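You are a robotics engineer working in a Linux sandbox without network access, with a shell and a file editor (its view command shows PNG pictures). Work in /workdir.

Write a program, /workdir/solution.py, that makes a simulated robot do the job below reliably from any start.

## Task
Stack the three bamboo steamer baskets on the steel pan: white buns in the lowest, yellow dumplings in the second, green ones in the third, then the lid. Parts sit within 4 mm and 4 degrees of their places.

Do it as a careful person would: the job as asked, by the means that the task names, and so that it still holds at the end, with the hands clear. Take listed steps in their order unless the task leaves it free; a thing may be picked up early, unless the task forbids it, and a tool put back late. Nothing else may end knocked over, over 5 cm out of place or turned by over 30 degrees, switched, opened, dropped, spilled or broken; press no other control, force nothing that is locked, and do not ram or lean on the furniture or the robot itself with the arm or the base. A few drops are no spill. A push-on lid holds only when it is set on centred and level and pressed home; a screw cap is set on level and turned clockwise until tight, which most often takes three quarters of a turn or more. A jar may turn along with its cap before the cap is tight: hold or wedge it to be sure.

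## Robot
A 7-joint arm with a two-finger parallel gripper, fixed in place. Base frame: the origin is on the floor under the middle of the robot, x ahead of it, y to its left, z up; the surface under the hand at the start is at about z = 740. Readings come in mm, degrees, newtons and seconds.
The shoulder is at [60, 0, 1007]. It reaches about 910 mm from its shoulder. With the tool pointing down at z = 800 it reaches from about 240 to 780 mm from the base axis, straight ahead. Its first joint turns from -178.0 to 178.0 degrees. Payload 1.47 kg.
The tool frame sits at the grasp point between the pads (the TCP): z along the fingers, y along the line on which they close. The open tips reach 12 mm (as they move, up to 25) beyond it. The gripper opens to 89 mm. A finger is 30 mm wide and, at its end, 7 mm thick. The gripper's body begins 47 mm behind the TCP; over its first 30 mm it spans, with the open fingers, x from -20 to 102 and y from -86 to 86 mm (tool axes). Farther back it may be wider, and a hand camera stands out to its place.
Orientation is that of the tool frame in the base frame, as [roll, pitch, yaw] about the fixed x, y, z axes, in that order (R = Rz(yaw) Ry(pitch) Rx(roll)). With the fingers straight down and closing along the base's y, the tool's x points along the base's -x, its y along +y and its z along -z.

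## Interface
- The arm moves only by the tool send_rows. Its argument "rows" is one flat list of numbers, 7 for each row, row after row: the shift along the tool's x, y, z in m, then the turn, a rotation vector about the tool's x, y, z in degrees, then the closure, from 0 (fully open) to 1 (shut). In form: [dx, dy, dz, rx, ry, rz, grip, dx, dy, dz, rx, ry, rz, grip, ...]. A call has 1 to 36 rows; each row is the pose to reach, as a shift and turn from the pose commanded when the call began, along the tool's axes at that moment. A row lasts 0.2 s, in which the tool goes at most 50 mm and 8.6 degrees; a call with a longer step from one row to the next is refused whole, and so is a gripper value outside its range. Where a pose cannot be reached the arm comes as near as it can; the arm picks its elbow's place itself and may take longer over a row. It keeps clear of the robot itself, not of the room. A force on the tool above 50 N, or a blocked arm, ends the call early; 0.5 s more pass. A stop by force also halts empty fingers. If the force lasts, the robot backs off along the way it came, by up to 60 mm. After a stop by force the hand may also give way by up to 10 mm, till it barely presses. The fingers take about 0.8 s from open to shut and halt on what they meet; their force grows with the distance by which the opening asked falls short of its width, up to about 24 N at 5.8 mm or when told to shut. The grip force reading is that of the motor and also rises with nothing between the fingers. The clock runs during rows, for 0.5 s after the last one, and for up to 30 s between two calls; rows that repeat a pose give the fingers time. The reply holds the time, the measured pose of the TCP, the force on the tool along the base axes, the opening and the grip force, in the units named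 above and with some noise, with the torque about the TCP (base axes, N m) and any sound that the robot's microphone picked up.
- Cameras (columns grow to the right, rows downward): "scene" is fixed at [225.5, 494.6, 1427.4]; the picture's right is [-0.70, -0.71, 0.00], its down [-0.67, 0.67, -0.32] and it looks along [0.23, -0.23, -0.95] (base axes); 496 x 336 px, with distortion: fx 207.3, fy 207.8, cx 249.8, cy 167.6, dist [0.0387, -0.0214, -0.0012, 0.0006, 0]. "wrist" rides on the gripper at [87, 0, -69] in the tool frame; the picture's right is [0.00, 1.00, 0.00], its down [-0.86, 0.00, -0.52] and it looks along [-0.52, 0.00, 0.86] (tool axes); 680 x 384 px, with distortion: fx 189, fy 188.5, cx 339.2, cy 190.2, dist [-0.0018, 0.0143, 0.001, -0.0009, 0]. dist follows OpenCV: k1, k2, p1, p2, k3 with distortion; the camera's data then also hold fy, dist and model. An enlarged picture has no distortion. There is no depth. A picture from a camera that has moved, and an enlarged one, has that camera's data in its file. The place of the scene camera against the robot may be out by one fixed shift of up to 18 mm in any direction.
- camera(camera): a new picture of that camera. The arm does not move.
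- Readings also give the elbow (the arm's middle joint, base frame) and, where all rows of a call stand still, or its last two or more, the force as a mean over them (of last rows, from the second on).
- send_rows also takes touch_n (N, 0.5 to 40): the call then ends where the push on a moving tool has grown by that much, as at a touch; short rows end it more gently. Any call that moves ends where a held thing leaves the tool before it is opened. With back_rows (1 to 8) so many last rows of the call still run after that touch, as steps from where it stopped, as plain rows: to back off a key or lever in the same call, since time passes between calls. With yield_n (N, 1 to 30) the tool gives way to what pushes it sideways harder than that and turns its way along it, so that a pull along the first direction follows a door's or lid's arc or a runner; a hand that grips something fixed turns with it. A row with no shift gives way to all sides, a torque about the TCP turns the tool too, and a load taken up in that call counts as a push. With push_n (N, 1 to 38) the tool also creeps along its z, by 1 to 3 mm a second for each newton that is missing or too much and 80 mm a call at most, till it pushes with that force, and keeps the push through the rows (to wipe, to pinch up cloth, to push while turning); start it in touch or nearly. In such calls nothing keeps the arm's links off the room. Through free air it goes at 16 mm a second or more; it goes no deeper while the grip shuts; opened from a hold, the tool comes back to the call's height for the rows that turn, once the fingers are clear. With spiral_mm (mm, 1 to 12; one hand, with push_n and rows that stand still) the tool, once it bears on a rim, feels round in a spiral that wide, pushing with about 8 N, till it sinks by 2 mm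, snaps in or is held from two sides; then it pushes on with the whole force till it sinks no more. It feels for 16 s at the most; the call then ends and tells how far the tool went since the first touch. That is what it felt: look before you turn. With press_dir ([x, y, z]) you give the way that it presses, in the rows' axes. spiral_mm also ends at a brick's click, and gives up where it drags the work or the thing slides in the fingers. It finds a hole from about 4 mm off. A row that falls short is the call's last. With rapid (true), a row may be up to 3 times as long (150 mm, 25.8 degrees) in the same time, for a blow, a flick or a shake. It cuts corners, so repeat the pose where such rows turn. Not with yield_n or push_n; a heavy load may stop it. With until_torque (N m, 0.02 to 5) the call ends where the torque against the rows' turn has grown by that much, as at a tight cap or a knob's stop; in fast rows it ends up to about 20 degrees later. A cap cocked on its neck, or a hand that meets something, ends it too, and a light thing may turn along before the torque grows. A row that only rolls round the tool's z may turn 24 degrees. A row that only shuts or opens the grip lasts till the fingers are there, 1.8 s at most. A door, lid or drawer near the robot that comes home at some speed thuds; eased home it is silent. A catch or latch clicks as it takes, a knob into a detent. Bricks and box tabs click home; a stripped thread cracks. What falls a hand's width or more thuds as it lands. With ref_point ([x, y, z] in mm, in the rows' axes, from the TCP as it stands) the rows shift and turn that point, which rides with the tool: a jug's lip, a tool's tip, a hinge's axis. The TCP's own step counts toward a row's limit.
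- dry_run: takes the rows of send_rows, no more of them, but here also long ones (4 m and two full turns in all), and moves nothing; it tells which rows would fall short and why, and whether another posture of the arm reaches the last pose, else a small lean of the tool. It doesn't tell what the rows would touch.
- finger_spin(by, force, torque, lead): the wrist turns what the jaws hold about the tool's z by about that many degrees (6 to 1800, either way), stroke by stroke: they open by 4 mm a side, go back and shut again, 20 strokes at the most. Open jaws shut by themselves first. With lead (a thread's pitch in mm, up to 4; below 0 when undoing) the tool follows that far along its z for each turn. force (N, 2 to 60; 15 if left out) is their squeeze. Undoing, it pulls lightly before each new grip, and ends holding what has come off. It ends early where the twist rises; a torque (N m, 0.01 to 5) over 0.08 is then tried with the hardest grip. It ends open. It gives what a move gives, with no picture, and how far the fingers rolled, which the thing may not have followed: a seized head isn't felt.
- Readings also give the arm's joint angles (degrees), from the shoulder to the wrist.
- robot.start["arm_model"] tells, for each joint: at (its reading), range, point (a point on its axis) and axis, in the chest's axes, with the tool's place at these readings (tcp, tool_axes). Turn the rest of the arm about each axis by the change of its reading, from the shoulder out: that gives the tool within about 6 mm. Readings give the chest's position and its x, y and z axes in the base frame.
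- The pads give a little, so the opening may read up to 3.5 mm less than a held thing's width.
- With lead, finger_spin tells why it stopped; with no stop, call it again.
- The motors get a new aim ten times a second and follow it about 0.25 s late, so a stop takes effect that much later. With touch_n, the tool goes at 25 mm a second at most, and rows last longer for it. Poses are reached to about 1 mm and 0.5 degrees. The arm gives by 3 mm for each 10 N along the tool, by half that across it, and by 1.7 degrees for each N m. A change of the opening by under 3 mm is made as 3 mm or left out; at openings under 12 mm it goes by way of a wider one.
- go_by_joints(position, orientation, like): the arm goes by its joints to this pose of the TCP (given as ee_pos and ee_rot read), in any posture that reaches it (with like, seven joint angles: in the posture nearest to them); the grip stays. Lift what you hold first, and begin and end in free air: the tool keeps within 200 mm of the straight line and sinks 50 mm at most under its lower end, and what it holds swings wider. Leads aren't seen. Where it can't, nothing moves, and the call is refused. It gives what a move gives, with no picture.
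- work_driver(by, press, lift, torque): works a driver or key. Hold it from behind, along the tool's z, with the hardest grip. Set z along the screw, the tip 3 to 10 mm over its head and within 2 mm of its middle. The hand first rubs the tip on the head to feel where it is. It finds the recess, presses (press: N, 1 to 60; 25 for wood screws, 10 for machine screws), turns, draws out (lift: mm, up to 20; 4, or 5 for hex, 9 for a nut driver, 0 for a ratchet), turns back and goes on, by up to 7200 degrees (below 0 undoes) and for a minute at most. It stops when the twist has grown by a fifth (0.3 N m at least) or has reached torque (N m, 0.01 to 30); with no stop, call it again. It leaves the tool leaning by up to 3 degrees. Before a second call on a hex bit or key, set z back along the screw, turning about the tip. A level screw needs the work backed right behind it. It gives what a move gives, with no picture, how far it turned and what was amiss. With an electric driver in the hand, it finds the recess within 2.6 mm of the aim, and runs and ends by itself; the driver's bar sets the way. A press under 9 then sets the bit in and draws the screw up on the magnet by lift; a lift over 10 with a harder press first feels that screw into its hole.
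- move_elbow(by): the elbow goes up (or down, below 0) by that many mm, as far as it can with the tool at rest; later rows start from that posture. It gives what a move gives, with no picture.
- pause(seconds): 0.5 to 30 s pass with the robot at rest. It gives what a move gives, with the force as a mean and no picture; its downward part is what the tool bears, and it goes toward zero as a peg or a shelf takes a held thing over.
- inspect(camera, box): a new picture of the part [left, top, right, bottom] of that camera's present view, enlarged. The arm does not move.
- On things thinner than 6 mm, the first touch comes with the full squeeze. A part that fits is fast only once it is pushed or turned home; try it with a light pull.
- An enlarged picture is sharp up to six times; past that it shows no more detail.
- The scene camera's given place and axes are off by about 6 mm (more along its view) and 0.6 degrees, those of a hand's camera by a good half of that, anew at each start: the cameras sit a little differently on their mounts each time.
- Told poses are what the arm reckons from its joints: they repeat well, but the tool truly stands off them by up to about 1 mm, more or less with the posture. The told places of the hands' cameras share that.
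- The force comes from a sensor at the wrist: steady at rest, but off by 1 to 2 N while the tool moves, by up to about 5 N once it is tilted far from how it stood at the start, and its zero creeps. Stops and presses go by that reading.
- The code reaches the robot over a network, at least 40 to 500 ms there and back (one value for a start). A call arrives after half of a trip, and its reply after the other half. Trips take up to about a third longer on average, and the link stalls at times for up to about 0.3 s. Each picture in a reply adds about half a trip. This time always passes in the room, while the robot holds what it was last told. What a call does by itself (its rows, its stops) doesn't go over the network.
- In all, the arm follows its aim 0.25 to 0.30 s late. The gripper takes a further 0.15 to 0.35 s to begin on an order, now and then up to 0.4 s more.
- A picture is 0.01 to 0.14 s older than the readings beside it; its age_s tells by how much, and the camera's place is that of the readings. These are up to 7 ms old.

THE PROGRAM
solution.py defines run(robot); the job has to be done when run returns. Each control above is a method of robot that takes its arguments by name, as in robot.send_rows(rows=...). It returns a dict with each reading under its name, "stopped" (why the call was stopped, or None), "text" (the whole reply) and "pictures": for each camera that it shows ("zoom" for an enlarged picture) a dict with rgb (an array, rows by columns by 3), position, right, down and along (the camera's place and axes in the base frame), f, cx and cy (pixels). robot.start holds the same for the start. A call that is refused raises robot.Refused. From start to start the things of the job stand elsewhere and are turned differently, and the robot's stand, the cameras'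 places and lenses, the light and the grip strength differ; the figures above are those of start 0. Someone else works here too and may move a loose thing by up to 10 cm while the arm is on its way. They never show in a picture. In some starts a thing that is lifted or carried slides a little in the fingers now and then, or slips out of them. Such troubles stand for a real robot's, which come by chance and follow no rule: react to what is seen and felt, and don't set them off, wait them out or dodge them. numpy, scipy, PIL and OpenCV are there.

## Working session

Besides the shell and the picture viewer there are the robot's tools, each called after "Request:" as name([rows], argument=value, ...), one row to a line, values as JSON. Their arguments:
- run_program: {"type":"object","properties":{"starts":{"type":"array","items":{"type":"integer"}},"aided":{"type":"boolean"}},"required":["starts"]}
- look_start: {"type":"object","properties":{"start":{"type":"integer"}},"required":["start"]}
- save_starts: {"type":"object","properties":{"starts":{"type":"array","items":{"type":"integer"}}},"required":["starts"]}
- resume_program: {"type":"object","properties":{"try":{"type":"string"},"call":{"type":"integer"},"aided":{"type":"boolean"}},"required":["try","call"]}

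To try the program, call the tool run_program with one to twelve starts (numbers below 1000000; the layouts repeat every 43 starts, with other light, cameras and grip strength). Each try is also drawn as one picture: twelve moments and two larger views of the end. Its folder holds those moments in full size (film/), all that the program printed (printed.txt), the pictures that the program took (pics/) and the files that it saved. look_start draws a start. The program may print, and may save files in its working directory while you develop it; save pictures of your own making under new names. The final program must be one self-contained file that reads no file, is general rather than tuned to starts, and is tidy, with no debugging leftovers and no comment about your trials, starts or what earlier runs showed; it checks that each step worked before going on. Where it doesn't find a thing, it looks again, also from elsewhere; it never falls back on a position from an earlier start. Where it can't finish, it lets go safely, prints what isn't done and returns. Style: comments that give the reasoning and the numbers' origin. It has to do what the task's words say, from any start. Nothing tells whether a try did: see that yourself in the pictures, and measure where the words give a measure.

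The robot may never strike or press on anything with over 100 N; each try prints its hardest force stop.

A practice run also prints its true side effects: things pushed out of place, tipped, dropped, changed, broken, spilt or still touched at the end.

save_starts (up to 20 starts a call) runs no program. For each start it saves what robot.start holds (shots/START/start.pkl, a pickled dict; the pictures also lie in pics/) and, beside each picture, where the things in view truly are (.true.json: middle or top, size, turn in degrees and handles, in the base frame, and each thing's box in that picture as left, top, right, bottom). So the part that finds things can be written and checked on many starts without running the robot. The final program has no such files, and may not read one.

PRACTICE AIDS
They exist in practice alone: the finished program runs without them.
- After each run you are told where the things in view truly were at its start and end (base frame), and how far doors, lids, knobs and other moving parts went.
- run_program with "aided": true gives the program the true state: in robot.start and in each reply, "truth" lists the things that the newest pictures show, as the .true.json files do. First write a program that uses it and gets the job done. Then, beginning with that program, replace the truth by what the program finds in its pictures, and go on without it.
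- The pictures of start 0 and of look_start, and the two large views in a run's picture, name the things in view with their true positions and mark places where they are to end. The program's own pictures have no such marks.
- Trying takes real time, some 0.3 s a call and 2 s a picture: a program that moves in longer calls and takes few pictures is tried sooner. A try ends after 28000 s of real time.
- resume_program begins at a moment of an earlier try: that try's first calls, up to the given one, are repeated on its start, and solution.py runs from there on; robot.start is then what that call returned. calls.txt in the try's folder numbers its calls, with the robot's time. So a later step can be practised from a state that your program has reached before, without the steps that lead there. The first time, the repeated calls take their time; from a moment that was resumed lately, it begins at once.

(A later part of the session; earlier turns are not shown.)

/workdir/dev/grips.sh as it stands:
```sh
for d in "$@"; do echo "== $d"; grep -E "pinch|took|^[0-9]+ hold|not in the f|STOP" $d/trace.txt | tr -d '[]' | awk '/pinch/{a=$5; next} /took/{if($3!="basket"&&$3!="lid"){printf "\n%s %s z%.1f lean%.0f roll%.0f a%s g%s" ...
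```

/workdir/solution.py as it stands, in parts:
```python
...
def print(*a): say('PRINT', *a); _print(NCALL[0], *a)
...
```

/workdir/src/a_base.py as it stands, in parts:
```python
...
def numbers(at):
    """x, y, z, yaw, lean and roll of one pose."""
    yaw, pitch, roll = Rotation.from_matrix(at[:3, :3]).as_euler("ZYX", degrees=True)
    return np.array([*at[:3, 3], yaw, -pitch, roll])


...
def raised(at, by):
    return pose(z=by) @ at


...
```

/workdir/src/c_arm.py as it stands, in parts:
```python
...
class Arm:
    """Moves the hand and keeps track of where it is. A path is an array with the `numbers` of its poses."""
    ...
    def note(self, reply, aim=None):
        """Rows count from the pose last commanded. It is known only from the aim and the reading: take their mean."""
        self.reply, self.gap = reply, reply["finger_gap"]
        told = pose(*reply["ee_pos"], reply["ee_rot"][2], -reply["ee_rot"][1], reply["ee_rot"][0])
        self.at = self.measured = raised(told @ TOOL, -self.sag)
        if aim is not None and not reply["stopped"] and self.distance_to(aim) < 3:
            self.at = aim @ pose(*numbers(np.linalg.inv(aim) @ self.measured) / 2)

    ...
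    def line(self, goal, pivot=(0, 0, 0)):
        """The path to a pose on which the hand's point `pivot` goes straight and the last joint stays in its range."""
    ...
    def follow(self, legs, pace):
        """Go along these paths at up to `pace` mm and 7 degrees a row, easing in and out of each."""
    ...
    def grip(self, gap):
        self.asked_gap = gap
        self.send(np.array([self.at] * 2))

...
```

Request:
run_program(starts=[1,12,14,16,19,20,22,23], aided=true)

```text
start 1: the program ran to its end; ended at 820 s after 363 calls; force stops 0; side effects: none; picture: runs/044_start1/film.png
truly, at the start (base frame, mm): steel steamer pan middle [489.0, 525.0, 767.0], turned -7.0 degrees; bamboo basket middle [468.0, 276.0, 768.0], turned -43.0 degrees; pork bun middle [284.0, 731.0, 759.0], turned -57.0 degrees; pork bun middle [368.0, 640.0, 759.0], turned -45.0 degrees; pork bun middle [294.0, 656.0, 759.0], turned -33.0 degrees; bamboo basket middle [615.0, 394.0, 768.0], turned -41.0 degrees; open dumpling middle [225.0, 676.0, 760.0], turned -57.0 degrees; open dumpling middle [309.0, 585.0, 760.0], turned -45.0 degrees; open dumpling middle [176.0, 634.0, 760.0], turned -33.0 degrees; open dumpling middle [240.0, 606.0, 760.0], turned -21.0 degrees; bamboo basket middle [659.0, 221.0, 768.0], turned 5.0 degrees; crescent dumpling middle [248.0, 539.0, 758.0], turned -57.0 degrees; crescent dumpling middle [138.0, 573.0, 758.0], turned -45.0 degrees; crescent dumpling middle [193.0, 507.0, 758.0], turned -33.0 degrees; woven steamer lid middle [355.0, 396.0, 766.0], turned 141.0 degrees; blue dim sum tray middle [249.0, 614.0, 746.0], turned -47.0 degrees
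truly, at the end (base frame, mm): steel steamer pan middle [489.0, 525.0, 767.0], turned -7.0 degrees; bamboo basket middle [490.0, 525.0, 912.0], turned -9.0 degrees; bamboo basket middle [489.0, 524.0, 814.0], turned -7.0 degrees; bamboo basket middle [489.0, 524.0, 863.0], turned -8.0 degrees; woven steamer lid middle [490.0, 525.0, 959.0], turned 173.0 degrees; dim sum leaflet middle [692.0, 685.0, 873.0], turned -46.0 degrees; blue dim sum tray middle [249.0, 614.0, 746.0], turned -47.0 degrees
81 white bun: stopped in row 7: the held thing left the tool; the commanded pose is now the measured one; trying again
363 Done: the steamer is stacked and closed.
calls 363 pics 96 real 342 cpu 17

start 12: the program ran to its end; ended at 808 s after 379 calls; force stops 0; side effects: none; picture: runs/044_start12/film.png
truly, at the start (base frame, mm): steel steamer pan middle [525.0, 419.0, 767.0], turned -7.0 degrees; bamboo basket middle [528.0, 175.0, 768.0], turned -45.0 degrees; pork bun middle [342.0, 617.0, 759.0], turned -66.0 degrees; pork bun middle [412.0, 515.0, 759.0], turned -54.0 degrees; pork bun middle [342.0, 542.0, 759.0], turned -42.0 degrees; bamboo basket middle [663.0, 288.0, 768.0], turned -20.0 degrees; open dumpling middle [276.0, 572.0, 760.0], turned -66.0 degrees; open dumpling middle [346.0, 470.0, 760.0], turned -54.0 degrees; open dumpling middle [221.0, 537.0, 760.0], turned -42.0 degrees; open dumpling middle [280.0, 500.0, 760.0], turned -30.0 degrees; bamboo basket middle [707.0, 112.0, 768.0], turned 8.0 degrees; crescent dumpling middle [279.0, 433.0, 758.0], turned -66.0 degrees; crescent dumpling middle [175.0, 483.0, 758.0], turned -54.0 degrees; crescent dumpling middle [219.0, 410.0, 758.0], turned -42.0 degrees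; woven steamer lid middle [412.0, 280.0, 766.0], turned 136.0 degrees; blue dim sum tray middle [290.0, 507.0, 746.0], turned -56.0 degrees
truly, at the end (base frame, mm): steel steamer pan middle [525.0, 419.0, 767.0], turned -7.0 degrees; bamboo basket middle [524.0, 419.0, 912.0], turned -9.0 degrees; bamboo basket middle [524.0, 418.0, 814.0], turned -8.0 degrees; bamboo basket middle [525.0, 420.0, 863.0], turned -9.0 degrees; woven steamer lid middle [525.0, 419.0, 959.0], turned 173.0 degrees; dim sum leaflet middle [690.0, 592.0, 873.0], turned -47.0 degrees; blue dim sum tray middle [290.0, 507.0, 746.0], turned -56.0 degrees
379 Done: the steamer is stacked and closed.
calls 379 pics 98 real 349 cpu 20

start 14: the program ran to its end; ended at 870 s after 395 calls; force stops 0; side effects: none; picture: runs/044_start14/film.png
truly, at the start (base frame, mm): steel steamer pan middle [560.0, 454.0, 767.0], turned -7.0 degrees; bamboo basket middle [575.0, 174.0, 768.0], turned -45.0 degrees; pork bun middle [386.0, 679.0, 759.0], turned -63.0 degrees; pork bun middle [461.0, 580.0, 759.0], turned -51.0 degrees; pork bun middle [389.0, 604.0, 759.0], turned -39.0 degrees; bamboo basket middle [698.0, 323.0, 768.0], turned -20.0 degrees; open dumpling middle [322.0, 630.0, 760.0], turned -63.0 degrees; open dumpling middle [397.0, 532.0, 760.0], turned -51.0 degrees; open dumpling middle [269.0, 593.0, 760.0], turned -39.0 degrees; open dumpling middle [330.0, 559.0, 760.0], turned -27.0 degrees; bamboo basket middle [736.0, 94.0, 768.0], turned 125.0 degrees; crescent dumpling middle [332.0, 491.0, 758.0], turned -63.0 degrees; crescent dumpling middle [226.0, 536.0, 758.0], turned -51.0 degrees; crescent dumpling middle [274.0, 465.0, 758.0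], turned -39.0 degrees; woven steamer lid middle [404.0, 334.0, 766.0], turned 133.0 degrees; red gift box right front ear middle [24.0, 685.0, 741.0], turned to -0.0 degrees (shut 90.0, open 0.0)
truly, at the end (base frame, mm): steel steamer pan middle [560.0, 454.0, 767.0], turned -7.0 degrees; bamboo basket middle [560.0, 455.0, 912.0], turned -7.0 degrees; bamboo basket middle [560.0, 454.0, 814.0], turned -7.0 degrees; bamboo basket middle [560.0, 454.0, 863.0], turned 173.0 degrees; woven steamer lid middle [560.0, 454.0, 959.0], turned 173.0 degrees; dim sum leaflet middle [733.0, 624.0, 873.0], turned -50.0 degrees; blue dim sum tray middle [340.0, 566.0, 746.0], turned -53.0 degrees
truly, parts that move: red gift box right front ear turns from 90 (shut) to 0 (open) degrees: -0 at the start, -0 to -0 on the way, -0 at the end
35 basket: it is no longer where it was; trying again
395 Done: the steamer is stacked and closed.
calls 395 pics 100 real 369 cpu 18

start 16: the program ran to its end; ended at 921 s after 459 calls; force stops 0; side effects: none; picture: runs/044_start16/film.png
truly, at the start (base frame, mm): steel steamer pan middle [525.0, 489.0, 767.0], turned -7.0 degrees; bamboo basket middle [523.0, 224.0, 768.0], turned -37.0 degrees; pork bun middle [293.0, 750.0, 759.0], turned -42.0 degrees; pork bun middle [399.0, 685.0, 759.0], turned -30.0 degrees; pork bun middle [323.0, 680.0, 759.0], turned -18.0 degrees; bamboo basket middle [678.0, 363.0, 768.0], turned -32.0 degrees; open dumpling middle [251.0, 681.0, 760.0], turned -42.0 degrees; open dumpling middle [357.0, 616.0, 760.0], turned -30.0 degrees; open dumpling middle [215.0, 627.0, 760.0], turned -18.0 degrees; open dumpling middle [285.0, 617.0, 760.0], turned -6.0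 degrees; bamboo basket middle [755.0, 172.0, 768.0], turned 115.0 degrees; crescent dumpling middle [311.0, 555.0, 758.0], turned -42.0 degrees; crescent dumpling middle [195.0, 558.0, 758.0], turned -30.0 degrees; crescent dumpling middle [266.0, 510.0, 758.0], turned -18.0 degrees; woven steamer lid middle [382.0, 365.0, 766.0], turned 137.0 degrees; blue dim sum tray middle [291.0, 628.0, 746.0], turned -32.0 degrees
truly, at the end (base frame, mm): steel steamer pan middle [525.0, 489.0, 767.0], turned -7.0 degrees; bamboo basket middle [525.0, 490.0, 912.0], turned -7.0 degrees; bamboo basket middle [525.0, 489.0, 814.0], turned -7.0 degrees; bamboo basket middle [524.0, 489.0, 863.0], turned 171.0 degrees; woven steamer lid middle [525.0, 490.0, 959.0], turned 173.0 degrees; dim sum leaflet middle [744.0, 614.0, 873.0], turned -43.0 degrees; blue dim sum tray middle [291.0, 628.0, 746.0], turned -32.0 degrees
187 white bun: the fingers did not close on it; trying again
459 Done: the steamer is stacked and closed.
calls 459 pics 107 real 394 cpu 21

start 19: the program ran to its end; ended at 765 s after 387 calls; force stops 0; side effects: none; picture: runs/044_start19/film.png
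truly, at the start (base frame, mm): steel steamer pan middle [454.0, 419.0, 767.0], turned -7.0 degrees; bamboo basket middle [442.0, 164.0, 768.0], turned -39.0 degrees; pork bun middle [227.0, 675.0, 759.0], turned -39.0 degrees; pork bun middle [336.0, 616.0, 759.0], turned -27.0 degrees; pork bun middle [261.0, 608.0, 759.0], turned -15.0 degrees; bamboo basket middle [582.0, 282.0, 768.0], turned -25.0 degrees; open dumpling middle [189.0, 605.0, 760.0], turned -39.0 degrees; open dumpling middle [298.0, 546.0, 760.0], turned -27.0 degrees; open dumpling middle [156.0, 549.0, 760.0], turned -15.0 degrees; open dumpling middle [225.0, 543.0, 760.0], turned -3.0 degrees; bamboo basket middle [606.0, 40.0, 768.0], turned 29.0 degrees; crescent dumpling middle [255.0, 482.0, 758.0], turned -39.0 degrees; crescent dumpling middle [139.0, 479.0, 758.0], turned -27.0 degrees; crescent dumpling middle [212.0, 435.0, 758.0], turned -15.0 degrees; woven steamer lid middle [308.0, 310.0, 766.0], turned 138.0 degrees; blue dim sum tray middle [231.0, 553.0, 746.0], turned -29.0 degrees
truly, at the end (base frame, mm): steel steamer pan middle [454.0, 419.0, 767.0], turned -7.0 degrees; bamboo basket middle [453.0, 420.0, 912.0], turned -8.0 degrees; bamboo basket middle [453.0, 419.0, 814.0], turned -6.0 degrees; bamboo basket middle [453.0, 419.0, 863.0], turned -8.0 degrees; woven steamer lid middle [454.0, 420.0, 959.0], turned 173.0 degrees; dim sum leaflet middle [618.0, 616.0, 873.0], turned -45.0 degrees; blue dim sum tray middle [231.0, 553.0, 746.0], turned -29.0 degrees
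62 white bun: it is no longer where it was; trying again
102 white bun: it is not in the fingers; trying again
387 Done: the steamer is stacked and closed.
calls 387 pics 107 real 346 cpu 23

start 20: the program ran to its end; ended at 733 s after 390 calls; force stops 0; side effects: none; picture: runs/044_start20/film.png
truly, at the start (base frame, mm): steel steamer pan middle [454.0, 489.0, 767.0], turned -7.0 degrees; bamboo basket middle [459.0, 235.0, 768.0], turned -43.0 degrees; pork bun middle [278.0, 734.0, 759.0], turned -70.0 degrees; pork bun middle [341.0, 627.0, 759.0], turned -58.0 degrees; pork bun middle [272.0, 659.0, 759.0], turned -46.0 degrees; bamboo basket middle [589.0, 363.0, 768.0], turned -33.0 degrees; open dumpling middle [209.0, 694.0, 760.0], turned -70.0 degrees; open dumpling middle [271.0, 587.0, 760.0], turned -58.0 degrees; open dumpling middle [152.0, 663.0, 760.0], turned -46.0 degrees; open dumpling middle [208.0, 622.0, 760.0], turned -34.0 degrees; bamboo basket middle [617.0, 147.0, 768.0], turned -43.0 degrees; crescent dumpling middle [202.0, 555.0, 758.0], turned -70.0 degrees; crescent dumpling middle [102.0, 612.0, 758.0], turned -58.0 degrees; crescent dumpling middle [141.0, 536.0, 758.0], turned -46.0 degrees; woven steamer lid middle [330.0, 356.0, 766.0], turned 141.0 degrees
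truly, at the end (base frame, mm): steel steamer pan middle [454.0, 489.0, 767.0], turned -7.0 degrees; bamboo basket middle [453.0, 491.0, 912.0], turned -7.0 degrees; bamboo basket middle [453.0, 489.0, 814.0], turned -7.0 degrees; bamboo basket middle [453.0, 491.0, 863.0], turned -7.0 degrees; woven steamer lid middle [455.0, 490.0, 959.0], turned 173.0 degrees; dim sum leaflet middle [643.0, 644.0, 873.0], turned -49.0 degrees; blue dim sum tray middle [219.0, 628.0, 746.0], turned -60.0 degrees
62 white bun: it is no longer where it was; trying again
390 Done: the steamer is stacked and closed.
calls 390 pics 103 real 327 cpu 21

start 22: the program ran to its end; ended at 681 s after 346 calls; force stops 0; side effects: none; picture: runs/044_start22/film.png
truly, at the start (base frame, mm): steel steamer pan middle [383.0, 489.0, 767.0], turned -7.0 degrees; bamboo basket middle [372.0, 239.0, 768.0], turned -46.0 degrees; pork bun middle [148.0, 737.0, 759.0], turned -45.0 degrees; pork bun middle [250.0, 666.0, 759.0], turned -33.0 degrees; pork bun middle [174.0, 666.0, 759.0], turned -21.0 degrees; bamboo basket middle [521.0, 358.0, 768.0], turned -20.0 degrees; open dumpling middle [102.0, 672.0, 760.0], turned -45.0 degrees; open dumpling middle [204.0, 600.0, 760.0], turned -33.0 degrees; open dumpling middle [63.0, 620.0, 760.0], turned -21.0 degrees; open dumpling middle [132.0, 606.0, 760.0], turned -9.0 degrees; bamboo basket middle [509.0, 129.0, 768.0], turned 6.0 degrees; crescent dumpling middle [154.0, 542.0, 758.0], turned -45.0 degrees; crescent dumpling middle [39.0, 552.0, 758.0], turned -33.0 degrees; crescent dumpling middle [106.0, 500.0, 758.0], turned -21.0 degrees; woven steamer lid middle [243.0, 376.0, 766.0], turned 133.0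 degrees; blue dim sum tray middle [139.0, 616.0, 746.0], turned -35.0 degrees
truly, at the end (base frame, mm): steel steamer pan middle [383.0, 489.0, 767.0], turned -7.0 degrees; bamboo basket middle [382.0, 492.0, 912.0], turned -7.0 degrees; bamboo basket middle [383.0, 489.0, 814.0], turned -6.0 degrees; bamboo basket middle [383.0, 490.0, 863.0], turned -7.0 degrees; woven steamer lid middle [383.0, 491.0, 959.0], turned 173.0 degrees; dim sum leaflet middle [553.0, 666.0, 873.0], turned -44.0 degrees; blue dim sum tray middle [139.0, 616.0, 746.0], turned -35.0 degrees
346 Done: the steamer is stacked and closed.
calls 346 pics 97 real 307 cpu 19

start 23: the program ran to its end; ended at 695 s after 363 calls; force stops 0; side effects: none; picture: runs/044_start23/film.png
truly, at the start (base frame, mm): steel steamer pan middle [454.0, 348.0, 767.0], turned -7.0 degrees; bamboo basket middle [457.0, 84.0, 768.0], turned -47.0 degrees; pork bun middle [234.0, 548.0, 759.0], turned -47.0 degrees; pork bun middle [334.0, 474.0, 759.0], turned -35.0 degrees; pork bun middle [258.0, 476.0, 759.0], turned -23.0 degrees; bamboo basket middle [592.0, 217.0, 768.0], turned -20.0 degrees; open dumpling middle [186.0, 484.0, 760.0], turned -47.0 degrees; open dumpling middle [286.0, 410.0, 760.0], turned -35.0 degrees; open dumpling middle [146.0, 433.0, 760.0], turned -23.0 degrees; open dumpling middle [214.0, 417.0, 760.0], turned -11.0 degrees; bamboo basket middle [631.0, -28.0, 768.0], turned 17.0 degrees; crescent dumpling middle [235.0, 353.0, 758.0], turned -47.0 degrees; crescent dumpling middle [120.0, 366.0, 758.0], turned -35.0 degrees; crescent dumpling middle [186.0, 312.0, 758.0], turned -23.0 degrees; woven steamer lid middle [337.0, 206.0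, 766.0], turned 133.0 degrees; blue dim sum tray middle [221.0, 427.0, 746.0], turned -37.0 degrees
truly, at the end (base frame, mm): steel steamer pan middle [454.0, 348.0, 767.0], turned -7.0 degrees; bamboo basket middle [454.0, 349.0, 912.0], turned -6.0 degrees; bamboo basket middle [455.0, 348.0, 814.0], turned -6.0 degrees; bamboo basket middle [455.0, 348.0, 863.0], turned 172.0 degrees; woven steamer lid middle [455.0, 348.0, 959.0], turned 172.0 degrees; blue dim sum tray middle [221.0, 427.0, 746.0], turned -37.0 degrees; dim sum leaflet middle [618.0, 527.0, 873.0], turned -47.0 degrees
363 Done: the steamer is stacked and closed.
calls 363 pics 96 real 305 cpu 19
```

```bash
cd /workdir; sh dev/grips.sh runs/044_start{1,16,19}; python3 dev/t21.py 044; ls runs/044_start1
```

```text
== runs/044_start1

59 bun z773.1 lean15 roll0 a42.1 g42.3 ok(-1.6 0.3 0.2 tilt 0.3/0)
80 bun z771.6 lean5 roll0 a42.1 g42.3 STOP@81 ok(-1.2 0.4 6.7 tilt 0.1/2)
100 bun z771.5 lean-5 roll-0 a42.1 g42.3 ok(-0.9 0.1 0. tilt 0.3/0) STOP@137
143 bun z771.6 lean-5 roll0 a41.1 g41.1 ok(-0.9 0.6 -0.7 tilt 4.9/5)
186 open z781.4 lean5 roll0 a31.7 g32.1 ok(-2. 0.1 -0.1 tilt 0.1/0)
207 open z782.0 lean10 roll0 a31.7 g32.1 ok(-1.6 1.2 0.3 tilt 0.4/0)
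228 open z781.3 lean-5 roll-0 a31.7 g32.1 ok(-1.1 0.9 0.1 tilt 0.2/0)
251 open z780.9 lean-5 roll-0 a31.7 g32.4 ok(0.4 0.8 -0.4 tilt 4.9/5)
293 cres z771.1 lean-0 roll0 a26.9 g27.3 ok(-0.6 -0.3 -0.6 tilt 10.1/11)
315 cres z771.3 lean0 roll0 a26.9 g27.6 ok(-0.9 -0.5 -0.1 tilt 11.5/11)
336 cres z771.3 lean-0 roll-0 a26.9 g27.6 ok(-1.5 0.4 -0.1 tilt 9.1/10)
== runs/044_start16

72 bun z773.4 lean20 roll-0 a42.1 g42.4 ok(-0.6 -0.1 0.4 tilt 0.2/0) STOP@109
122 bun z773.3 lean20 roll-0 a40.6 g40.8 ok(0.5 0.4 -0.6 tilt 5.0/5) STOP@211
217 bun z772.8 lean15 roll0 a41.5 g41.5 ok(0.5 0.5 -0.1 tilt 4.8/5)
260 open z780.9 lean5 roll-0 a31.7 g31.9 ok(0.1 -0. 0.2 tilt 0.4/0)
281 open z781.7 lean10 roll0 a31.7 g31.6 ok(-0.3 -0.6 0.2 tilt 0.3/0)
302 open z779.5 lean-0 roll-0 a31.7 g32.4 ok(-0.1 -0.9 -0.4 tilt 0.3/0)
323 open z782.5 lean15 roll0 a31.7 g31.6 ok(0.1 -0.4 0.2 tilt 5.0/5) STOP@335
348 open z883.3 lean10 roll0 a31.4 g31.2 ok(-0.4 -0.4 -0.4 tilt 4.9/5)
389 cres z771.3 lean0 roll0 a26.9 g26.8 ok(0. -0. -0.5 tilt 9.7/11)
411 cres z771.4 lean0 roll-0 a26.9 g26.8 ok(-0.3 -0.2 -0. tilt 11.4/11)
432 cres z771.2 lean-0 roll0 a26.9 g26.8 ok(-0.6 -0.6 -0.4 tilt 10.2/10)
== runs/044_start19
 STOP@80
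100 bun z772.2 lean-5 roll-0 a41.1 g41.3 LOST STOP@112 STOP@120
126 bun z771.2 lean5 roll-0 a41.8 g42.5 ok(-0.5 0.1 0.1 tilt 0.2/0)
148 bun z771.6 lean5 roll0 a42.1 g42.5 ok(0.2 -0.1 -0.2 tilt 0.3/1)
170 bun z773.3 lean10 roll-0 a42.1 g42.5 ok(-0.3 0.2 1.4 tilt 4.9/5)
211 open z780.7 lean-5 roll0 a31.7 g31.9 ok(-0.9 -0.4 0.4 tilt 0.2/0)
232 open z781.8 lean10 roll-0 a31.7 g31.9 ok(0.3 0.5 -0.1 tilt 0.4/0)
253 open z780.7 lean-5 roll-0 a31.7 g31.9 ok(-0.5 -0.3 0.4 tilt 0.1/0)
274 open z780.0 lean-0 roll0 a31.7 g31.9 ok(-0.3 0.2 0.7 tilt 0.2/0)
317 cres z771.3 lean0 roll-0 a26.9 g27.1 ok(-0.8 0. -0.4 tilt 9.8/10)
338 cres z771.8 lean0 roll-0 a26.9 g27.1 ok(0.3 -0.2 -0.5 tilt 10.2/10)
360 cres z771.5 lean-0 roll-0 a26.9 g27.1 ok(-0.7 -0.7 -0.4 tilt 9.8/10)
044_start1  bun 0.1,0.1 0.0,-0.0 0.4,0.5  open 0.2,0.5 0.4,0.3 0.6,0.4 1.5,0.1  cres 1.4,-0.2 0.7,-0.5 0.8,0.6
044_start12  bun 0.3,0.1 -0.3,0.5 -1.8,0.6  open -0.3,0.7 0.4,0.1 -0.0,0.7 3.6,0.3  cres 0.9,-0.2 0.6,-0.6 0.3,0.4
044_start14  bun 0.8,0.3 -0.8,-0.1 -0.4,-0.4  open 0.2,-0.5 -0.4,-0.4 -0.2,-0.1 4.2,0.9  cres 0.2,-0.0 0.0,-0.7 0.9,-0.4
044_start16  bun -0.8,0.6 -0.2,0.1 0.7,0.2  open -0.3,-0.3 0.5,0.1 0.1,0.2 4.4,-1.1  cres 0.2,-2.0 0.5,1.4 1.2,0.1
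044_start19  bun -0.2,-0.0 -1.1,-0.1 -1.2,-0.2  open 0.4,-0.7 -0.2,-0.1 0.0,0.1 0.3,-1.1  cres 0.6,-0.8 -0.1,-0.9 1.3,0.1
044_start20  bun 0.2,-0.4 0.2,-0.3 0.3,0.3  open 0.2,-0.4 0.2,-0.6 -0.2,-0.1 0.1,-0.8  cres -0.3,-1.0 0.6,-0.2 0.7,0.2
044_start22  bun -0.4,0.0 -0.4,0.2 1.3,-0.7  open 0.6,-0.2 -0.1,0.1 0.2,-0.4 0.2,-0.2  cres -0.7,-0.1 1.5,-0.1 0.3,-0.5
044_start23  bun -0.4,-0.5 -0.3,0.2 0.8,0.4  open 0.7,0.1 -0.3,-0.2 -0.3,0.1 2.8,0.4  cres 0.0,-0.7 0.2,-0.6 1.0,0.6
bun 24 x y rad tan turn dist: mean [-0.1  0.1 -0.2  0.   0.   0.7] sd [0.7 0.3 0.7 0.3 0.  0.4] >3.2: 0
open 32 x y rad tan turn dist: mean [ 0.6 -0.1  0.3  0.   0.   0.9] sd [1.3 0.5 1.2 0.9 0.  1.1] >3.2: 3
cres 24 x y rad tan turn dist: mean [ 0.5 -0.3  0.2 -0.2  0.6  1. ] sd [0.5 0.7 0.7 0.7 0.6 0.4] >3.2: 0
calls.txt
film
film.png
log.pkl
pics
printed.txt
solution.py
trace.txt
```

```bash
cd /workdir && sed -n 1,60p runs/044_start1/trace.txt | cut -c1-220; echo; grep -nE "^(7|8|9|10|11)[0-9] " runs/044_start19/trace.txt | cut -c1-220
```

```text
7 scan [251.5 604.4 740. ] [('pan', 493, 523), ('basket', 666, 213), ('basket', 621, 390), ('basket', 471, 270), ('tray', 249, 614), ('bun', 295, 657), ('bun', 369, 640), ('bun', 284, 732), ('open', 310, 586), ('open', 2
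10 scan [559.8 350.1 740. ] [('bun', 295, 657), ('bun', 369, 640), ('bun', 284, 732), ('open', 310, 586), ('open', 240, 606), ('open', 175, 635), ('open', 225, 678), ('cres', 192, 507), ('cres', 248, 539), ('cres', 136, 
12   down short 0.4 touch [-0.2, -0.4, 0.3] [360.1 522.6 765.2  60.1  -0.1   0. ] tw -0 st 527 xy 0.7
23 cal [4, 4, 3, 4, 4] miss 0.07 [-0.85, 0.19, 2.94, -0.08, 0.04, 0.13] cast [0.  5.6 6.9]
25 scan [518. 363. 740.] [('bun', 295, 657), ('bun', 369, 640), ('bun', 284, 732), ('open', 310, 586), ('open', 240, 606), ('open', 175, 635), ('open', 225, 678), ('cres', 192, 507), ('cres', 248, 539), ('cres', 136, 574
27 fetch pan [488.4 525.1 740.  172.8] err [-0.6  0.1  0. ] yaw -0.2 tilt 0.0/0
29 review basket top err [-0.2  0.3  0. ] yaw -0.3 tilt 0.0/0
31 fetch basket [614.7 395.2 740.  -41.2] err [-0.3  1.2  0.5] yaw -0.2 tilt 0.0/0
35   down short 0.2  [-0.1, -0.2, 0.0] [553.  418.3 793.7  68.7  -0.   -0.2] tw 28 st 571 xy 0.4
36 took basket [553.  418.2 793.5  68.7  -0.4   0.1] tw 28 st 573 gap 7.5 F 28.1
38 hold 7.5 28.0 err [-0.8  0.7  0.1] yaw -0.2 tilt 0.2/1
39   offset [-0.7 -0.3  0. ] raised [-0.9 -0.3  0.4]
41   down short 0.7 touch [-0.2, 0.1, -0.2] [424.8 509.5 839.8 102.8   0.2  -0.1] tw 48 st 556 xy 0.4
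45 review basket top err [-0.2  0.3  0. ] yaw -0.3 tilt 0.0/0 
     miss basket 0.7 rad -0.7 tan -0.2 dz 0.4 turn 0.4 pan 0.0 err [-0.9  1.2  0.9] yaw 0.1 tilt 0.0/0
47 review bun top err [-1.1  0.9  0.5] yaw 0.1 tilt 0.0/0
49 fetch bun [282.8 731.7 744.    0. ] err [-1.2  0.7  0.5] yaw 0.0 tilt 0.0/0
53   down short -0.6  [-0.2, 0.0, 0.1] [282.6 724.5 772.7  90.2  15.   -0. ] tw 17 st 624 xy 0.3
59   pinch True asked 42.1 42.3 0.6
59 took bun [282.8 724.5 773.1  90.   15.    0. ] tw 17 st 624 gap 42.3 F 0.6
61 hold 42.3 0.6 err [-1.6  0.3  0.2] yaw 0.0 tilt 0.3/0
62   offset [ 0.  -0.6  0. ] raised [-0.2 -0.4  0.4]
64   down short 0.2  [0.2, -0.4, -0.4] [468.1 540.3 827.1 142.8  15.2  -0.2] tw 90 st 606 xy 0.3
68 review bun top err [-0.6  1.   0.5] yaw 0.1 tilt 0.0/0 
     miss bun 0.6 rad 0.1 tan 0.1 dz 0.0 turn 0.0 pan 0.0 err [-0.5  0.4  0.5] yaw 0.0 tilt 0.0/0
70 fetch bun [366.3 640.1 744.    0. ] err [-1.7  0.1  0.5] yaw 0.0 tilt 0.0/0
74   down short -0.2  [-0.1, -0.2, 0.0] [370.3 635.9 771.4 134.9   4.9   0.1] tw 71 st 625 xy 0.2
80   pinch True asked 42.1 42.3 0.6
80 took bun [370.2 635.9 771.6 134.9   4.9   0.1] tw 71 st 625 gap 42.3 F 0.6
81 STOP stopped in row 7: the held thing left the tool; the commanded pose is now the measured one [-0.6, -0.2, -0.7] 42.3
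81 PRINT white bun: stopped in row 7: the held thing left the tool; the commanded pose is now the measured one; trying again
82 hold 42.3 1.0 err [-1.2  0.4  6.7] yaw 0.0 tilt 0.1/2
84   down short 0.1  [-0.1, -0.2, 0.3] [369.6 635.5 771.7 135.1   4.9  -0.1] tw 71 st 624 xy 0.7
88 review bun top err [-0.8  1.   0.5] yaw 0.1 tilt 0.0/0 
     miss bun 0.5 rad 0.1 tan 0.2 dz 0.0 turn 0.0 pan 0.0 err [-0.7  0.4  0.5] yaw 0.0 tilt 0.0/0
90 fetch bun [365.5 639.3 744.    0. ] err [-1.5  0.3  0.5] yaw 0.0 tilt 0.0/0
94   down short -0.4  [0.1, -0.2, -0.2] [361.9 640.3 771.2 165.1  -5.2  -0.1] tw 100 st 628 xy 0.6
100   pinch True asked 42.1 42.3 0.8
100 took bun [361.8 640.3 771.5 165.1  -5.2  -0.1] tw 100 st 628 gap 42.3 F 0.8
102 hold 42.3 0.8 err [-0.9  0.1  0. ] yaw 0.0 tilt 0.3/0
103   offset [-0.1 -0.9  0. ] raised [-0.1 -0.6  0.8]
105   down short -0.2  [-0.3, -0.3, -0.3] [485.5 497.5 825.1  82.8  -4.9   0.3] tw 33 st 601 xy 0.4
109 review bun top err [-0.7  0.7  0.5] yaw 0.1 tilt 0.0/0 
     miss bun 0.6 rad 0.0 tan 0.2 dz 0.0 turn 0.0 pan 0.0 err [-0.6  0.1  0.5] yaw 0.0 tilt 0.0/0 
     miss bun 0.8 rad -0.0 tan 0.0 dz 0.0 turn 0.0 pan 0.0 err [-1.   1.1  0.5] yaw 0.0 tilt 0.0/0
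111 fetch bun [293.  656.3 744.    0. ] err [-1.   0.3  0.5] yaw 0.0 tilt 0.0/0
115   down short 0.2  [-0.5, -0.5, -0.2] [294.4 654.5 771.8 -45.1  -5.1   0.1] tw -115 st 610 xy 0.2
137 STOP stopped in row 2: the held thing left the tool; the commanded pose is now the measured one [-0.2, -0.2, -0.4] 41.1
143   pinch True asked 41.1 41.1 1.0
143 took bun [294.5 654.6 771.6 -45.1  -5.1   0.1] tw -115 st 610 gap 41.1 F 1.0
146 hold 41.1 0.7 err [-0.9  0.6 -0.7] yaw 0.0 tilt 4.9/5
147   offset [ 0.1 -0.5  0. ] raised [-0.2 -0.6  0.7]
149   down short 0.2  [-0.3, 0.5, -0.1] [ 514.6  534.8  826.7 -157.3  -10.    -0. ] tw 153 st 591 xy 0.3
154 review bun top err [-0.8  1.   0.5] yaw 0.1 tilt 0.0/0 
     miss bun 0.8 rad 0.0 tan 0.1 dz 0.0 turn 0.0 pan 0.0 err [-1.1  1.4  0.5] yaw 0.0 tilt 0.0/0 
     miss bun 0.6 rad 0.0 tan 0.2 dz 0.0 turn 0.0 pan 0.0 err [-0.7  0.4  0.5] yaw 0.0 tilt 0.0/0 
     miss bun 0.7 rad -0.4 tan -0.5 dz 0.0 turn 0.0 pan 0.0 err [-0.8  0.9  0.5] yaw 0.0 tilt 0.0/0
156 review basket top err [-1.   1.1  0.5] yaw 0.1 tilt 0.0/0
158 fetch basket [658.6 221.7 740.    5.2] err [-0.4  0.7  0.5] yaw 0.2 tilt 0.0/0
162   down short 0.1  [-0.3, 0.3, -0.2] [594.5 225.9 793.6  85.3  -0.    0.1] tw 62 st 506 xy 0.8

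25:71   down short -0.5  [0.4, -0.1, -0.1] [ 327.3  613.9  771.1 -165.1   -4.8   -0.1] tw 128 st 581 xy 0.2
26:80 STOP stopped in row 1: the held thing left the tool; the commanded pose is now the measured one [0.2, -0.3, 0.0] 42.7
27:100   pinch True asked 41.1 41.3 0.7
28:100 took bun [ 327.2  613.9  772.2 -165.1   -4.9   -0.1] tw 128 st 580 gap 41.3 F 0.7
29:102 PRINT white bun: it is not in the fingers; trying again
30:105 review bun top err [-0.5  0.   0.5] yaw -0.4 tilt 0.0/0
31:107 fetch bun [334.4 614.5 744.    0. ] err [-1.6  0.5  0.5] yaw 0.0 tilt 0.0/0
32:111   down short -0.3  [-0.2, 0.2, 0.1] [340.1 611.4 771.3 149.9   4.9  -0.1] tw 85 st 594 xy 0.4
33:112 STOP stopped in row 2: the held thing left the tool; the commanded pose is now the measured one [0.3, 0.0, -0.2] 42.5
```

```bash
cd /workdir && for s in 1 12 14 16 19 20 22 23; do echo == $s; grep -n "took open" runs/044_start$s/trace.txt | sed -n 4p | cut -d: -f1 | while read n; do sed -n "$n,$((n+9))p" runs/044_start$s/trace.txt | cut -c1-150 | grep -v offset; done; done
```

```text
== 1
251 took open [238.4 604.6 780.9  74.9  -4.9  -0. ] tw 1 st 576 gap 32.4 F 0.1
253 hold 32.4 0.4 err [ 0.4  0.8 -0.4] yaw 0.0 tilt 4.9/5
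256   down short 0.5  [-0.5, 0.3, -0.2] [ 517.4  532.9  885.1 -164.6   -9.9    0. ] tw 146 st 603 xy 0.3
261 review open top err [-0.5  1.3  0.5] yaw -0.7 tilt 0.0/0 
     miss open 1.3 rad 0.3 tan 0.5 dz 0.0 turn 0.0 pan 0.0 err [-0.8  0.7  0. ] yaw 0.0 tilt 0.0/0 
     miss open 1.3 rad -0.3 tan -0.5 dz 0.0 turn 0.0 pan 0.0 err [-1.5  0.9  0. ] yaw 0.0 tilt 0.0/0 
     miss open 1.5 rad -1.5 tan -0.1 dz 0.0 turn 0.0 pan 0.0 err [-1.3  0.7  0. ] yaw 0.0 tilt 0.0/0 
     miss open 1.1 rad -0.7 tan -0.1 dz 0.0 turn 0.0 pan 0.0 err [-0.9  1.   0. ] yaw 0.0 tilt 0.0/0
263 review basket top err [-0.7  1.2  0.5] yaw -0.7 tilt 0.0/0
== 12
250 took open [276.9 493.4 782.3  60.1   9.9  -0.2] tw -6 st 422 gap 31.2 F 0.4
252 hold 31.2 0.8 err [-0.1 -0.1  0.2] yaw 0.0 tilt 4.8/5
255   down short -0.1  [-0.2, 0.7, -0.3] [546.1 432.2 885.2 -30.9  14.8  -0.1] tw -73 st 570 xy 0.6
259 review open top err [ 0.3 -0.9  0.5] yaw -0.6 tilt 0.0/0 
     miss open 4.4 rad 2.7 tan -2.4 dz 0.0 turn 0.0 pan 0.0 err [ 0.  -0.7  0. ] yaw 0.0 tilt 0.0/0 
     miss open 0.8 rad -0.2 tan -0.8 dz 0.0 turn 0.0 pan 0.0 err [-0.2 -0.5  0. ] yaw 0.0 tilt 0.0/0 
     miss open 1.1 rad 1.1 tan 0.3 dz 0.0 turn 0.0 pan 0.0 err [ 0.8 -1.   0. ] yaw 0.0 tilt 0.0/0 
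     miss open 1.5 rad -0.3 tan 0.7 dz 0.0 turn 0.0 pan 0.0 err [0.4 0.  0. ] yaw 0.0 tilt 0.0/0
261   down short -0.2  [0.1, 0.8, -0.1] [530.6 386.9 882.6 105.3  -4.9   0. ] tw 66 st 556 xy 0.5
== 14
267 took open [326.8 550.5 782.9  60.4  15.   -0.1] tw -4 st 475 gap 31.6 F 0.4
269 hold 31.6 0.4 err [-0.1 -0.7  0.2] yaw 0.0 tilt 4.8/5
272   down short -0.2  [0.5, -0.2, -0.5] [580.8 467.8 885.6 -29.4  20.2   0.2] tw -71 st 610 xy 0.7
276 review open top err [0.5 0.1 0.5] yaw -0.7 tilt 0.0/0 
     miss open 4.2 rad 3.6 tan -2.3 dz 0.0 turn 0.0 pan 0.0 err [0.2 0.1 0. ] yaw 0.0 tilt 0.0/0 
     miss open 0.9 rad -0.3 tan 0.5 dz 0.0 turn 0.0 pan 0.0 err [0.4 0.  0. ] yaw 0.0 tilt 0.0/0 
     miss open 0.9 rad -0.2 tan -0.8 dz 0.0 turn 0.0 pan 0.0 err [ 0.7 -0.3  0. ] yaw 0.0 tilt 0.0/0 
     miss open 0.4 rad -0.2 tan 0.0 dz 0.0 turn 0.0 pan 0.0 err [ 0.3 -0.3  0. ] yaw 0.0 tilt 0.0/0
278   down short -0.2  [0.7, 0.3, -0.6] [568.2 421.1 882.6 104.8  -4.8  -0.1] tw 65 st 606 xy 0.6
== 16
323 took open [213.3 617.7 782.5  74.6  15.2   0.3] tw -1 st 498 gap 31.6 F 0.9
325 hold 31.6 0.4 err [ 0.1 -0.4  0.2] yaw 0.0 tilt 5.0/5
328   down short 0.1  [0.4, -0.2, -0.3] [548.6 487.1 885.4  59.9  19.9   0.1] tw 15 st 544 xy 0.7
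332 review open top err [-0.3  0.1  0.5] yaw -0.1 tilt 0.0/0 
     miss open 0.5 rad -0.1 tan -0.2 dz 0.0 turn 0.0 pan 0.0 err [-0.6  0.4  0. ] yaw 0.0 tilt 0.0/0 
     miss open 0.5 rad 0.5 tan 0.3 dz 0.0 turn 0.0 pan 0.0 err [-0.9 -0.4  0. ] yaw 0.0 tilt 0.0/0 
     miss open 0.9 rad -0.6 tan 0.7 dz 0.0 turn 0.0 pan 0.0 err [-0.5  0.   0. ] yaw 0.0 tilt 0.0/0 
     miss open 4.5 rad 3.9 tan 2.3 dz 0.0 turn 0.0 pan 0.0 err [-0.2  0.3  0. ] yaw 0.0 tilt 0.0/0
334   down short 0.5  [0.4, -0.1, -0.4] [515.1 522.3 884.2 104.9  10.    0.2] tw 56 st 606 xy 0.6
== 19
274 took open [152.6 549.7 780.  -14.9  -0.1   0. ] tw -95 st 482 gap 31.9 F 0.9
277 hold 31.9 1.3 err [-0.3  0.2  0.7] yaw 0.0 tilt 0.2/0
280   down short 0.6  [0.3, -0.3, -0.6] [ 487.4  429.6  883.4 -164.4   -0.1    0.2] tw 150 st 544 xy 0.8
285 review open top err [ 0.4 -0.2  0.5] yaw 0.0 tilt 0.0/0 
     miss open 0.7 rad 0.1 tan -0.0 dz 0.0 turn 0.0 pan 0.0 err [-0.4  0.2  0. ] yaw 0.0 tilt 0.0/0 
     miss open 1.4 rad -0.5 tan 0.7 dz 0.0 turn 0.0 pan 0.0 err [-0.1  0.1  0. ] yaw 0.0 tilt 0.0/0 
     miss open 1.3 rad -0.3 tan 1.1 dz 0.0 turn 0.0 pan 0.0 err [-0.7 -0.4  0. ] yaw 0.0 tilt 0.0/0 
     miss open 0.8 rad -0.1 tan -0.0 dz 0.0 turn 0.0 pan 0.0 err [-0.4 -0.2  0. ] yaw 0.0 tilt 0.0/0
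287 review basket top err [ 0.3 -0.   0.5] yaw 0.0 tilt 0.0/0
== 20
279 took open [272.8 584.3 779.7 104.7  -0.   -0.3] tw 35 st 545 gap 32.6 F 1.0
281 hold 32.6 0.4 err [0.2 0.2 0.7] yaw 0.0 tilt 0.1/0
284   down short -0.5  [-0.3, -0.5, -0.1] [463.3 455.8 882.  105.2  -0.1   0.1] tw 57 st 547 xy 0.5
288 review open top err [-0.3 -1.   0.5] yaw -0.4 tilt 0.0/0 
     miss open 1.6 rad -0.1 tan 0.8 dz 0.0 turn 0.0 pan 0.9 err [-0.3 -0.   0. ] yaw 0.0 tilt 0.0/0 
     miss open 1.4 rad -0.2 tan 0.4 dz 0.0 turn 0.0 pan 0.9 err [-0.  -0.2  0. ] yaw 0.0 tilt 0.0/0 
     miss open 1.4 rad -0.3 tan 0.5 dz 0.0 turn 0.0 pan 0.9 err [-1.  -0.7  0. ] yaw 0.0 tilt 0.0/0 
     miss open 1.2 rad -0.2 tan -0.1 dz 0.0 turn 0.0 pan 0.9 err [-0.8 -0.8  0. ] yaw 0.0 tilt 0.0/0
290 review basket top err [-0.5 -0.9  0.5] yaw -0.4 tilt 0.0/0
== 22
228 took open [132.8 602.1 779.8  90.   -0.    0. ] tw 7 st 531 gap 31.6 F 0.8
230 hold 31.6 0.6 err [ 0.6  0.4 -0.2] yaw 0.0 tilt 0.1/0
233   down short 0.0  [0.0, -0.7, 0.3] [ 417.2  500.4  882.6 -164.3   -0.    -0. ] tw 141 st 553 xy 0.1
237 review open top err [-0.4  1.5  0.5] yaw -0.6 tilt 0.0/0 
     miss open 0.1 rad 0.0 tan -0.0 dz 0.0 turn 0.0 pan 0.0 err [-0.   0.8  0. ] yaw 0.0 tilt 0.0/0 
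     miss open 0.5 rad -0.2 tan 0.5 dz 0.0 turn 0.0 pan 0.0 err [-0.1  0.7  0. ] yaw 0.0 tilt 0.0/0 
     miss open 0.5 rad -0.2 tan 0.2 dz 0.0 turn 0.0 pan 0.0 err [-0.   1.3  0. ] yaw 0.0 tilt 0.0/0 
     miss open 0.7 rad 0.5 tan -0.2 dz 0.0 turn 0.0 pan 0.0 err [-0.1  1.1  0. ] yaw 0.0 tilt 0.0/0
239 review basket top err [-0.5  1.6  0.5] yaw -0.6 tilt 0.0/0
== 23
252 took open [144.1 425.2 782.3  75.   10.1   0. ] tw -4 st 315 gap 31.9 F 0.9
254 hold 31.5 0.9 err [-0.8 -0.3 -0.1] yaw 0.0 tilt 4.9/5
257   down short 0.3  [0.0, 0.8, -0.6] [476.1 362.9 885.6 -29.9  15.   -0.1] tw -71 st 473 xy 0.8
261 review open top err [-0.2 -0.2  0.5] yaw 0.1 tilt 0.0/0 
     miss open 2.9 rad 2.3 tan -1.7 dz 0.0 turn 0.0 pan 0.0 err [-0.6 -0.4  0. ] yaw 0.0 tilt 0.0/0 
     miss open 0.7 rad -0.7 tan -0.1 dz 0.0 turn 0.0 pan 0.0 err [-0.2 -0.   0. ] yaw 0.0 tilt 0.0/0 
     miss open 1.1 rad 0.6 tan 0.6 dz 0.0 turn 0.0 pan 0.0 err [-0.6 -0.7  0. ] yaw 0.0 tilt 0.0/0 
     miss open 0.9 rad 0.3 tan -0.2 dz 0.0 turn 0.0 pan 0.0 err [-0.2 -0.6  0. ] yaw 0.0 tilt 0.0/0
263 review basket top err [-0.3 -0.1  0.5] yaw 0.1 tilt 0.0/0
```

```bash
cd /workdir && sed -n 326,334p runs/044_start16/calls.txt | cut -c1-200; cat > dev/e20.py <<'EOF'
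def run(robot):
    np.set_printoptions(precision=1, suppress=True, linewidth=200)
    arm=Arm.__new__(Arm); arm.robot=robot; arm.sag=0; arm.asked_gap=31.7; arm.shoulder=np.array([60,0,1007.]); arm.note(robot.start)
    def show(tag):
        r=robot.inspect(camera='wrist',box=[200,100,480,384])
        print(tag,numbers(arm.measured),arm.gap,[(t['centre'],t['tilt']) for t in r['truth'] if 'open' in t['name']])
    show('start'); arm.grip(38); show('open'); arm.grip(38); show('wait')
    for i in range(4): arm.follow([arm.line(raised(arm.at,8))],15); show('rise')
EOF
cat src/a_base.py src/b_vision.py src/c_arm.py dev/e20.py > solution.py
```

```text
326 635.9 s inspect
327 637.8 s send_rows
328 644.8 s send_rows
329 646.4 s send_rows
330 648.5 s send_rows
331 651.5 s send_rows
332 651.8 s inspect
333 655.5 s send_rows
334 661.4 s send_rows
```

Request:
resume_program(try="044_start16", call=328, aided=true)

```text
start 16: the program ran to its end; ended at 657 s after 13 calls; force stops 0; side effects: none; picture: runs/045_start16/film.png
truly, at the start (base frame, mm): steel steamer pan middle [525.0, 489.0, 767.0], turned -7.0 degrees; bamboo basket middle [523.0, 224.0, 768.0], turned -37.0 degrees; pork bun middle [293.0, 750.0, 759.0], turned -42.0 degrees; pork bun middle [399.0, 685.0, 759.0], turned -30.0 degrees; pork bun middle [323.0, 680.0, 759.0], turned -18.0 degrees; bamboo basket middle [678.0, 363.0, 768.0], turned -32.0 degrees; open dumpling middle [251.0, 681.0, 760.0], turned -42.0 degrees; open dumpling middle [357.0, 616.0, 760.0], turned -30.0 degrees; open dumpling middle [215.0, 627.0, 760.0], turned -18.0 degrees; open dumpling middle [285.0, 617.0, 760.0], turned -6.0 degrees; bamboo basket middle [755.0, 172.0, 768.0], turned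 115.0 degrees; crescent dumpling middle [311.0, 555.0, 758.0], turned -42.0 degrees; crescent dumpling middle [195.0, 558.0, 758.0], turned -30.0 degrees; crescent dumpling middle [266.0, 510.0, 758.0], turned -18.0 degrees; woven steamer lid middle [382.0, 365.0, 766.0], turned 137.0 degrees; blue dim sum tray middle [291.0, 628.0, 746.0], turned -32.0 degrees
truly, at the end (base frame, mm): steel steamer pan middle [525.0, 489.0, 767.0], turned -7.0 degrees; bamboo basket middle [523.0, 224.0, 768.0], turned -37.0 degrees; pork bun middle [555.0, 501.0, 812.0], turned -113.0 degrees; pork bun middle [521.0, 456.0, 812.0], turned 161.0 degrees; bamboo basket middle [525.0, 489.0, 814.0], turned -7.0 degrees; open dumpling middle [494.0, 481.0, 862.0], turned -102.0 degrees; open dumpling middle [513.0, 523.0, 862.0], turned 14.0 degrees; open dumpling middle [555.0, 498.0, 862.0], turned -33.0 degrees; open dumpling middle [533.0, 458.0, 862.0], turned 40.0 degrees; bamboo basket middle [524.0, 489.0, 863.0], turned 171.0 degrees; crescent dumpling middle [311.0, 555.0, 758.0], turned -42.0 degrees; crescent dumpling middle [195.0, 558.0, 758.0], turned -30.0 degrees; crescent dumpling middle [266.0, 510.0, 758.0], turned -18.0 degrees; woven steamer lid middle [382.0, 365.0, 766.0], turned 137.0 degrees; dim sum leaflet middle [744.0, 614.0, 873.0], turned -43.0 degrees; blue dim sum tray middle [291.0, 628.0, 746.0], turned -32.0 degrees
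start [548.6 487.  885.7  59.9  19.9   0.1] 31.6 [([494.0, 481.0, 862.0], 0), ([516.0, 522.0, 862.0], 0), ([555.0, 497.0, 864.0], 5), ([533.0, 458.0, 862.0], 0)]
open [548.9 487.3 886.4  59.9  20.    0. ] 38.4 [([494.0, 481.0, 862.0], 0), ([513.0, 523.0, 862.0], 0), ([555.0, 498.0, 862.0], 0), ([533.0, 458.0, 862.0], 0)]
wait [548.9 487.3 886.4  59.9  20.    0. ] 38.4 [([494.0, 481.0, 862.0], 0), ([513.0, 523.0, 862.0], 0), ([555.0, 498.0, 862.0], 0), ([533.0, 458.0, 862.0], 0)]
rise [548.7 487.3 894.1  59.9  20.    0. ] 38.4 [([494.0, 481.0, 862.0], 0), ([513.0, 523.0, 862.0], 0), ([555.0, 498.0, 862.0], 0), ([533.0, 458.0, 862.0], 0)]
rise [548.8 487.2 902.   59.9  20.    0. ] 38.4 [([494.0, 481.0, 862.0], 0), ([513.0, 523.0, 862.0], 0), ([555.0, 498.0, 862.0], 0), ([533.0, 458.0, 862.0], 0)]
rise [548.4 487.1 910.2  59.9  20.    0. ] 38.4 [([494.0, 481.0, 862.0], 0), ([513.0, 523.0, 862.0], 0), ([555.0, 498.0, 862.0], 0), ([533.0, 458.0, 862.0], 0)]
rise [548.8 487.1 918.1  59.9  20.    0. ] 38.4 [([494.0, 481.0, 862.0], 0), ([513.0, 523.0, 862.0], 0), ([555.0, 498.0, 862.0], 0), ([533.0, 458.0, 862.0], 0)]
```

```bash
cd /workdir && python3 - <<'EOF'
import glob,cv2,numpy as np
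f=sorted(glob.glob('runs/045_start16/pics/*zoom*.png')); print(f)
ims=[cv2.imread(x) for x in f[:2]]
cv2.imwrite('dev/z.png',np.hstack([cv2.resize(i,(700,int(700*i.shape[0]/i.shape[1]))) for i in ims]))
EOF
```

```text
['runs/045_start16/pics/377_zoom.png', 'runs/045_start16/pics/379_zoom.png', 'runs/045_start16/pics/381_zoom.png', 'runs/045_start16/pics/383_zoom.png', 'runs/045_start16/pics/385_zoom.png', 'runs/045_start16/pics/387_zoom.png', 'runs/045_start16/pics/389_zoom.png']
```

View /workdir/dev/z.png

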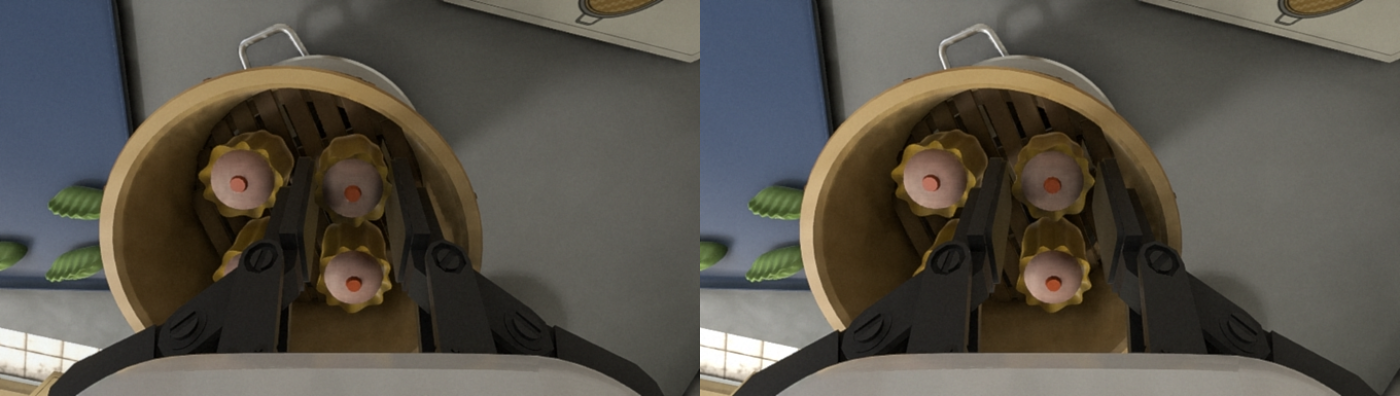

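```bash
cd /workdir && cat > dev/e20.py <<'EOF'
def run(robot):
    np.set_printoptions(precision=1, suppress=True, linewidth=200)
    arm=Arm.__new__(Arm); arm.robot=robot; arm.sag=0; arm.asked_gap=31.7; arm.shoulder=np.array([60,0,1007.]); arm.note(robot.start)
    def show(tag):
        r=robot.inspect(camera='wrist',box=[200,100,480,384])
        print(tag,numbers(arm.measured),arm.gap,[(t['centre'],t['tilt']) for t in r['truth'] if 'open' in t['name']])
    show('start')
    for g in (35,38.2,41.4,44.6): arm.grip(g); show('open')
EOF
cat src/a_base.py src/b_vision.py src/c_arm.py dev/e20.py > solution.py
```

```text
(no output)
```

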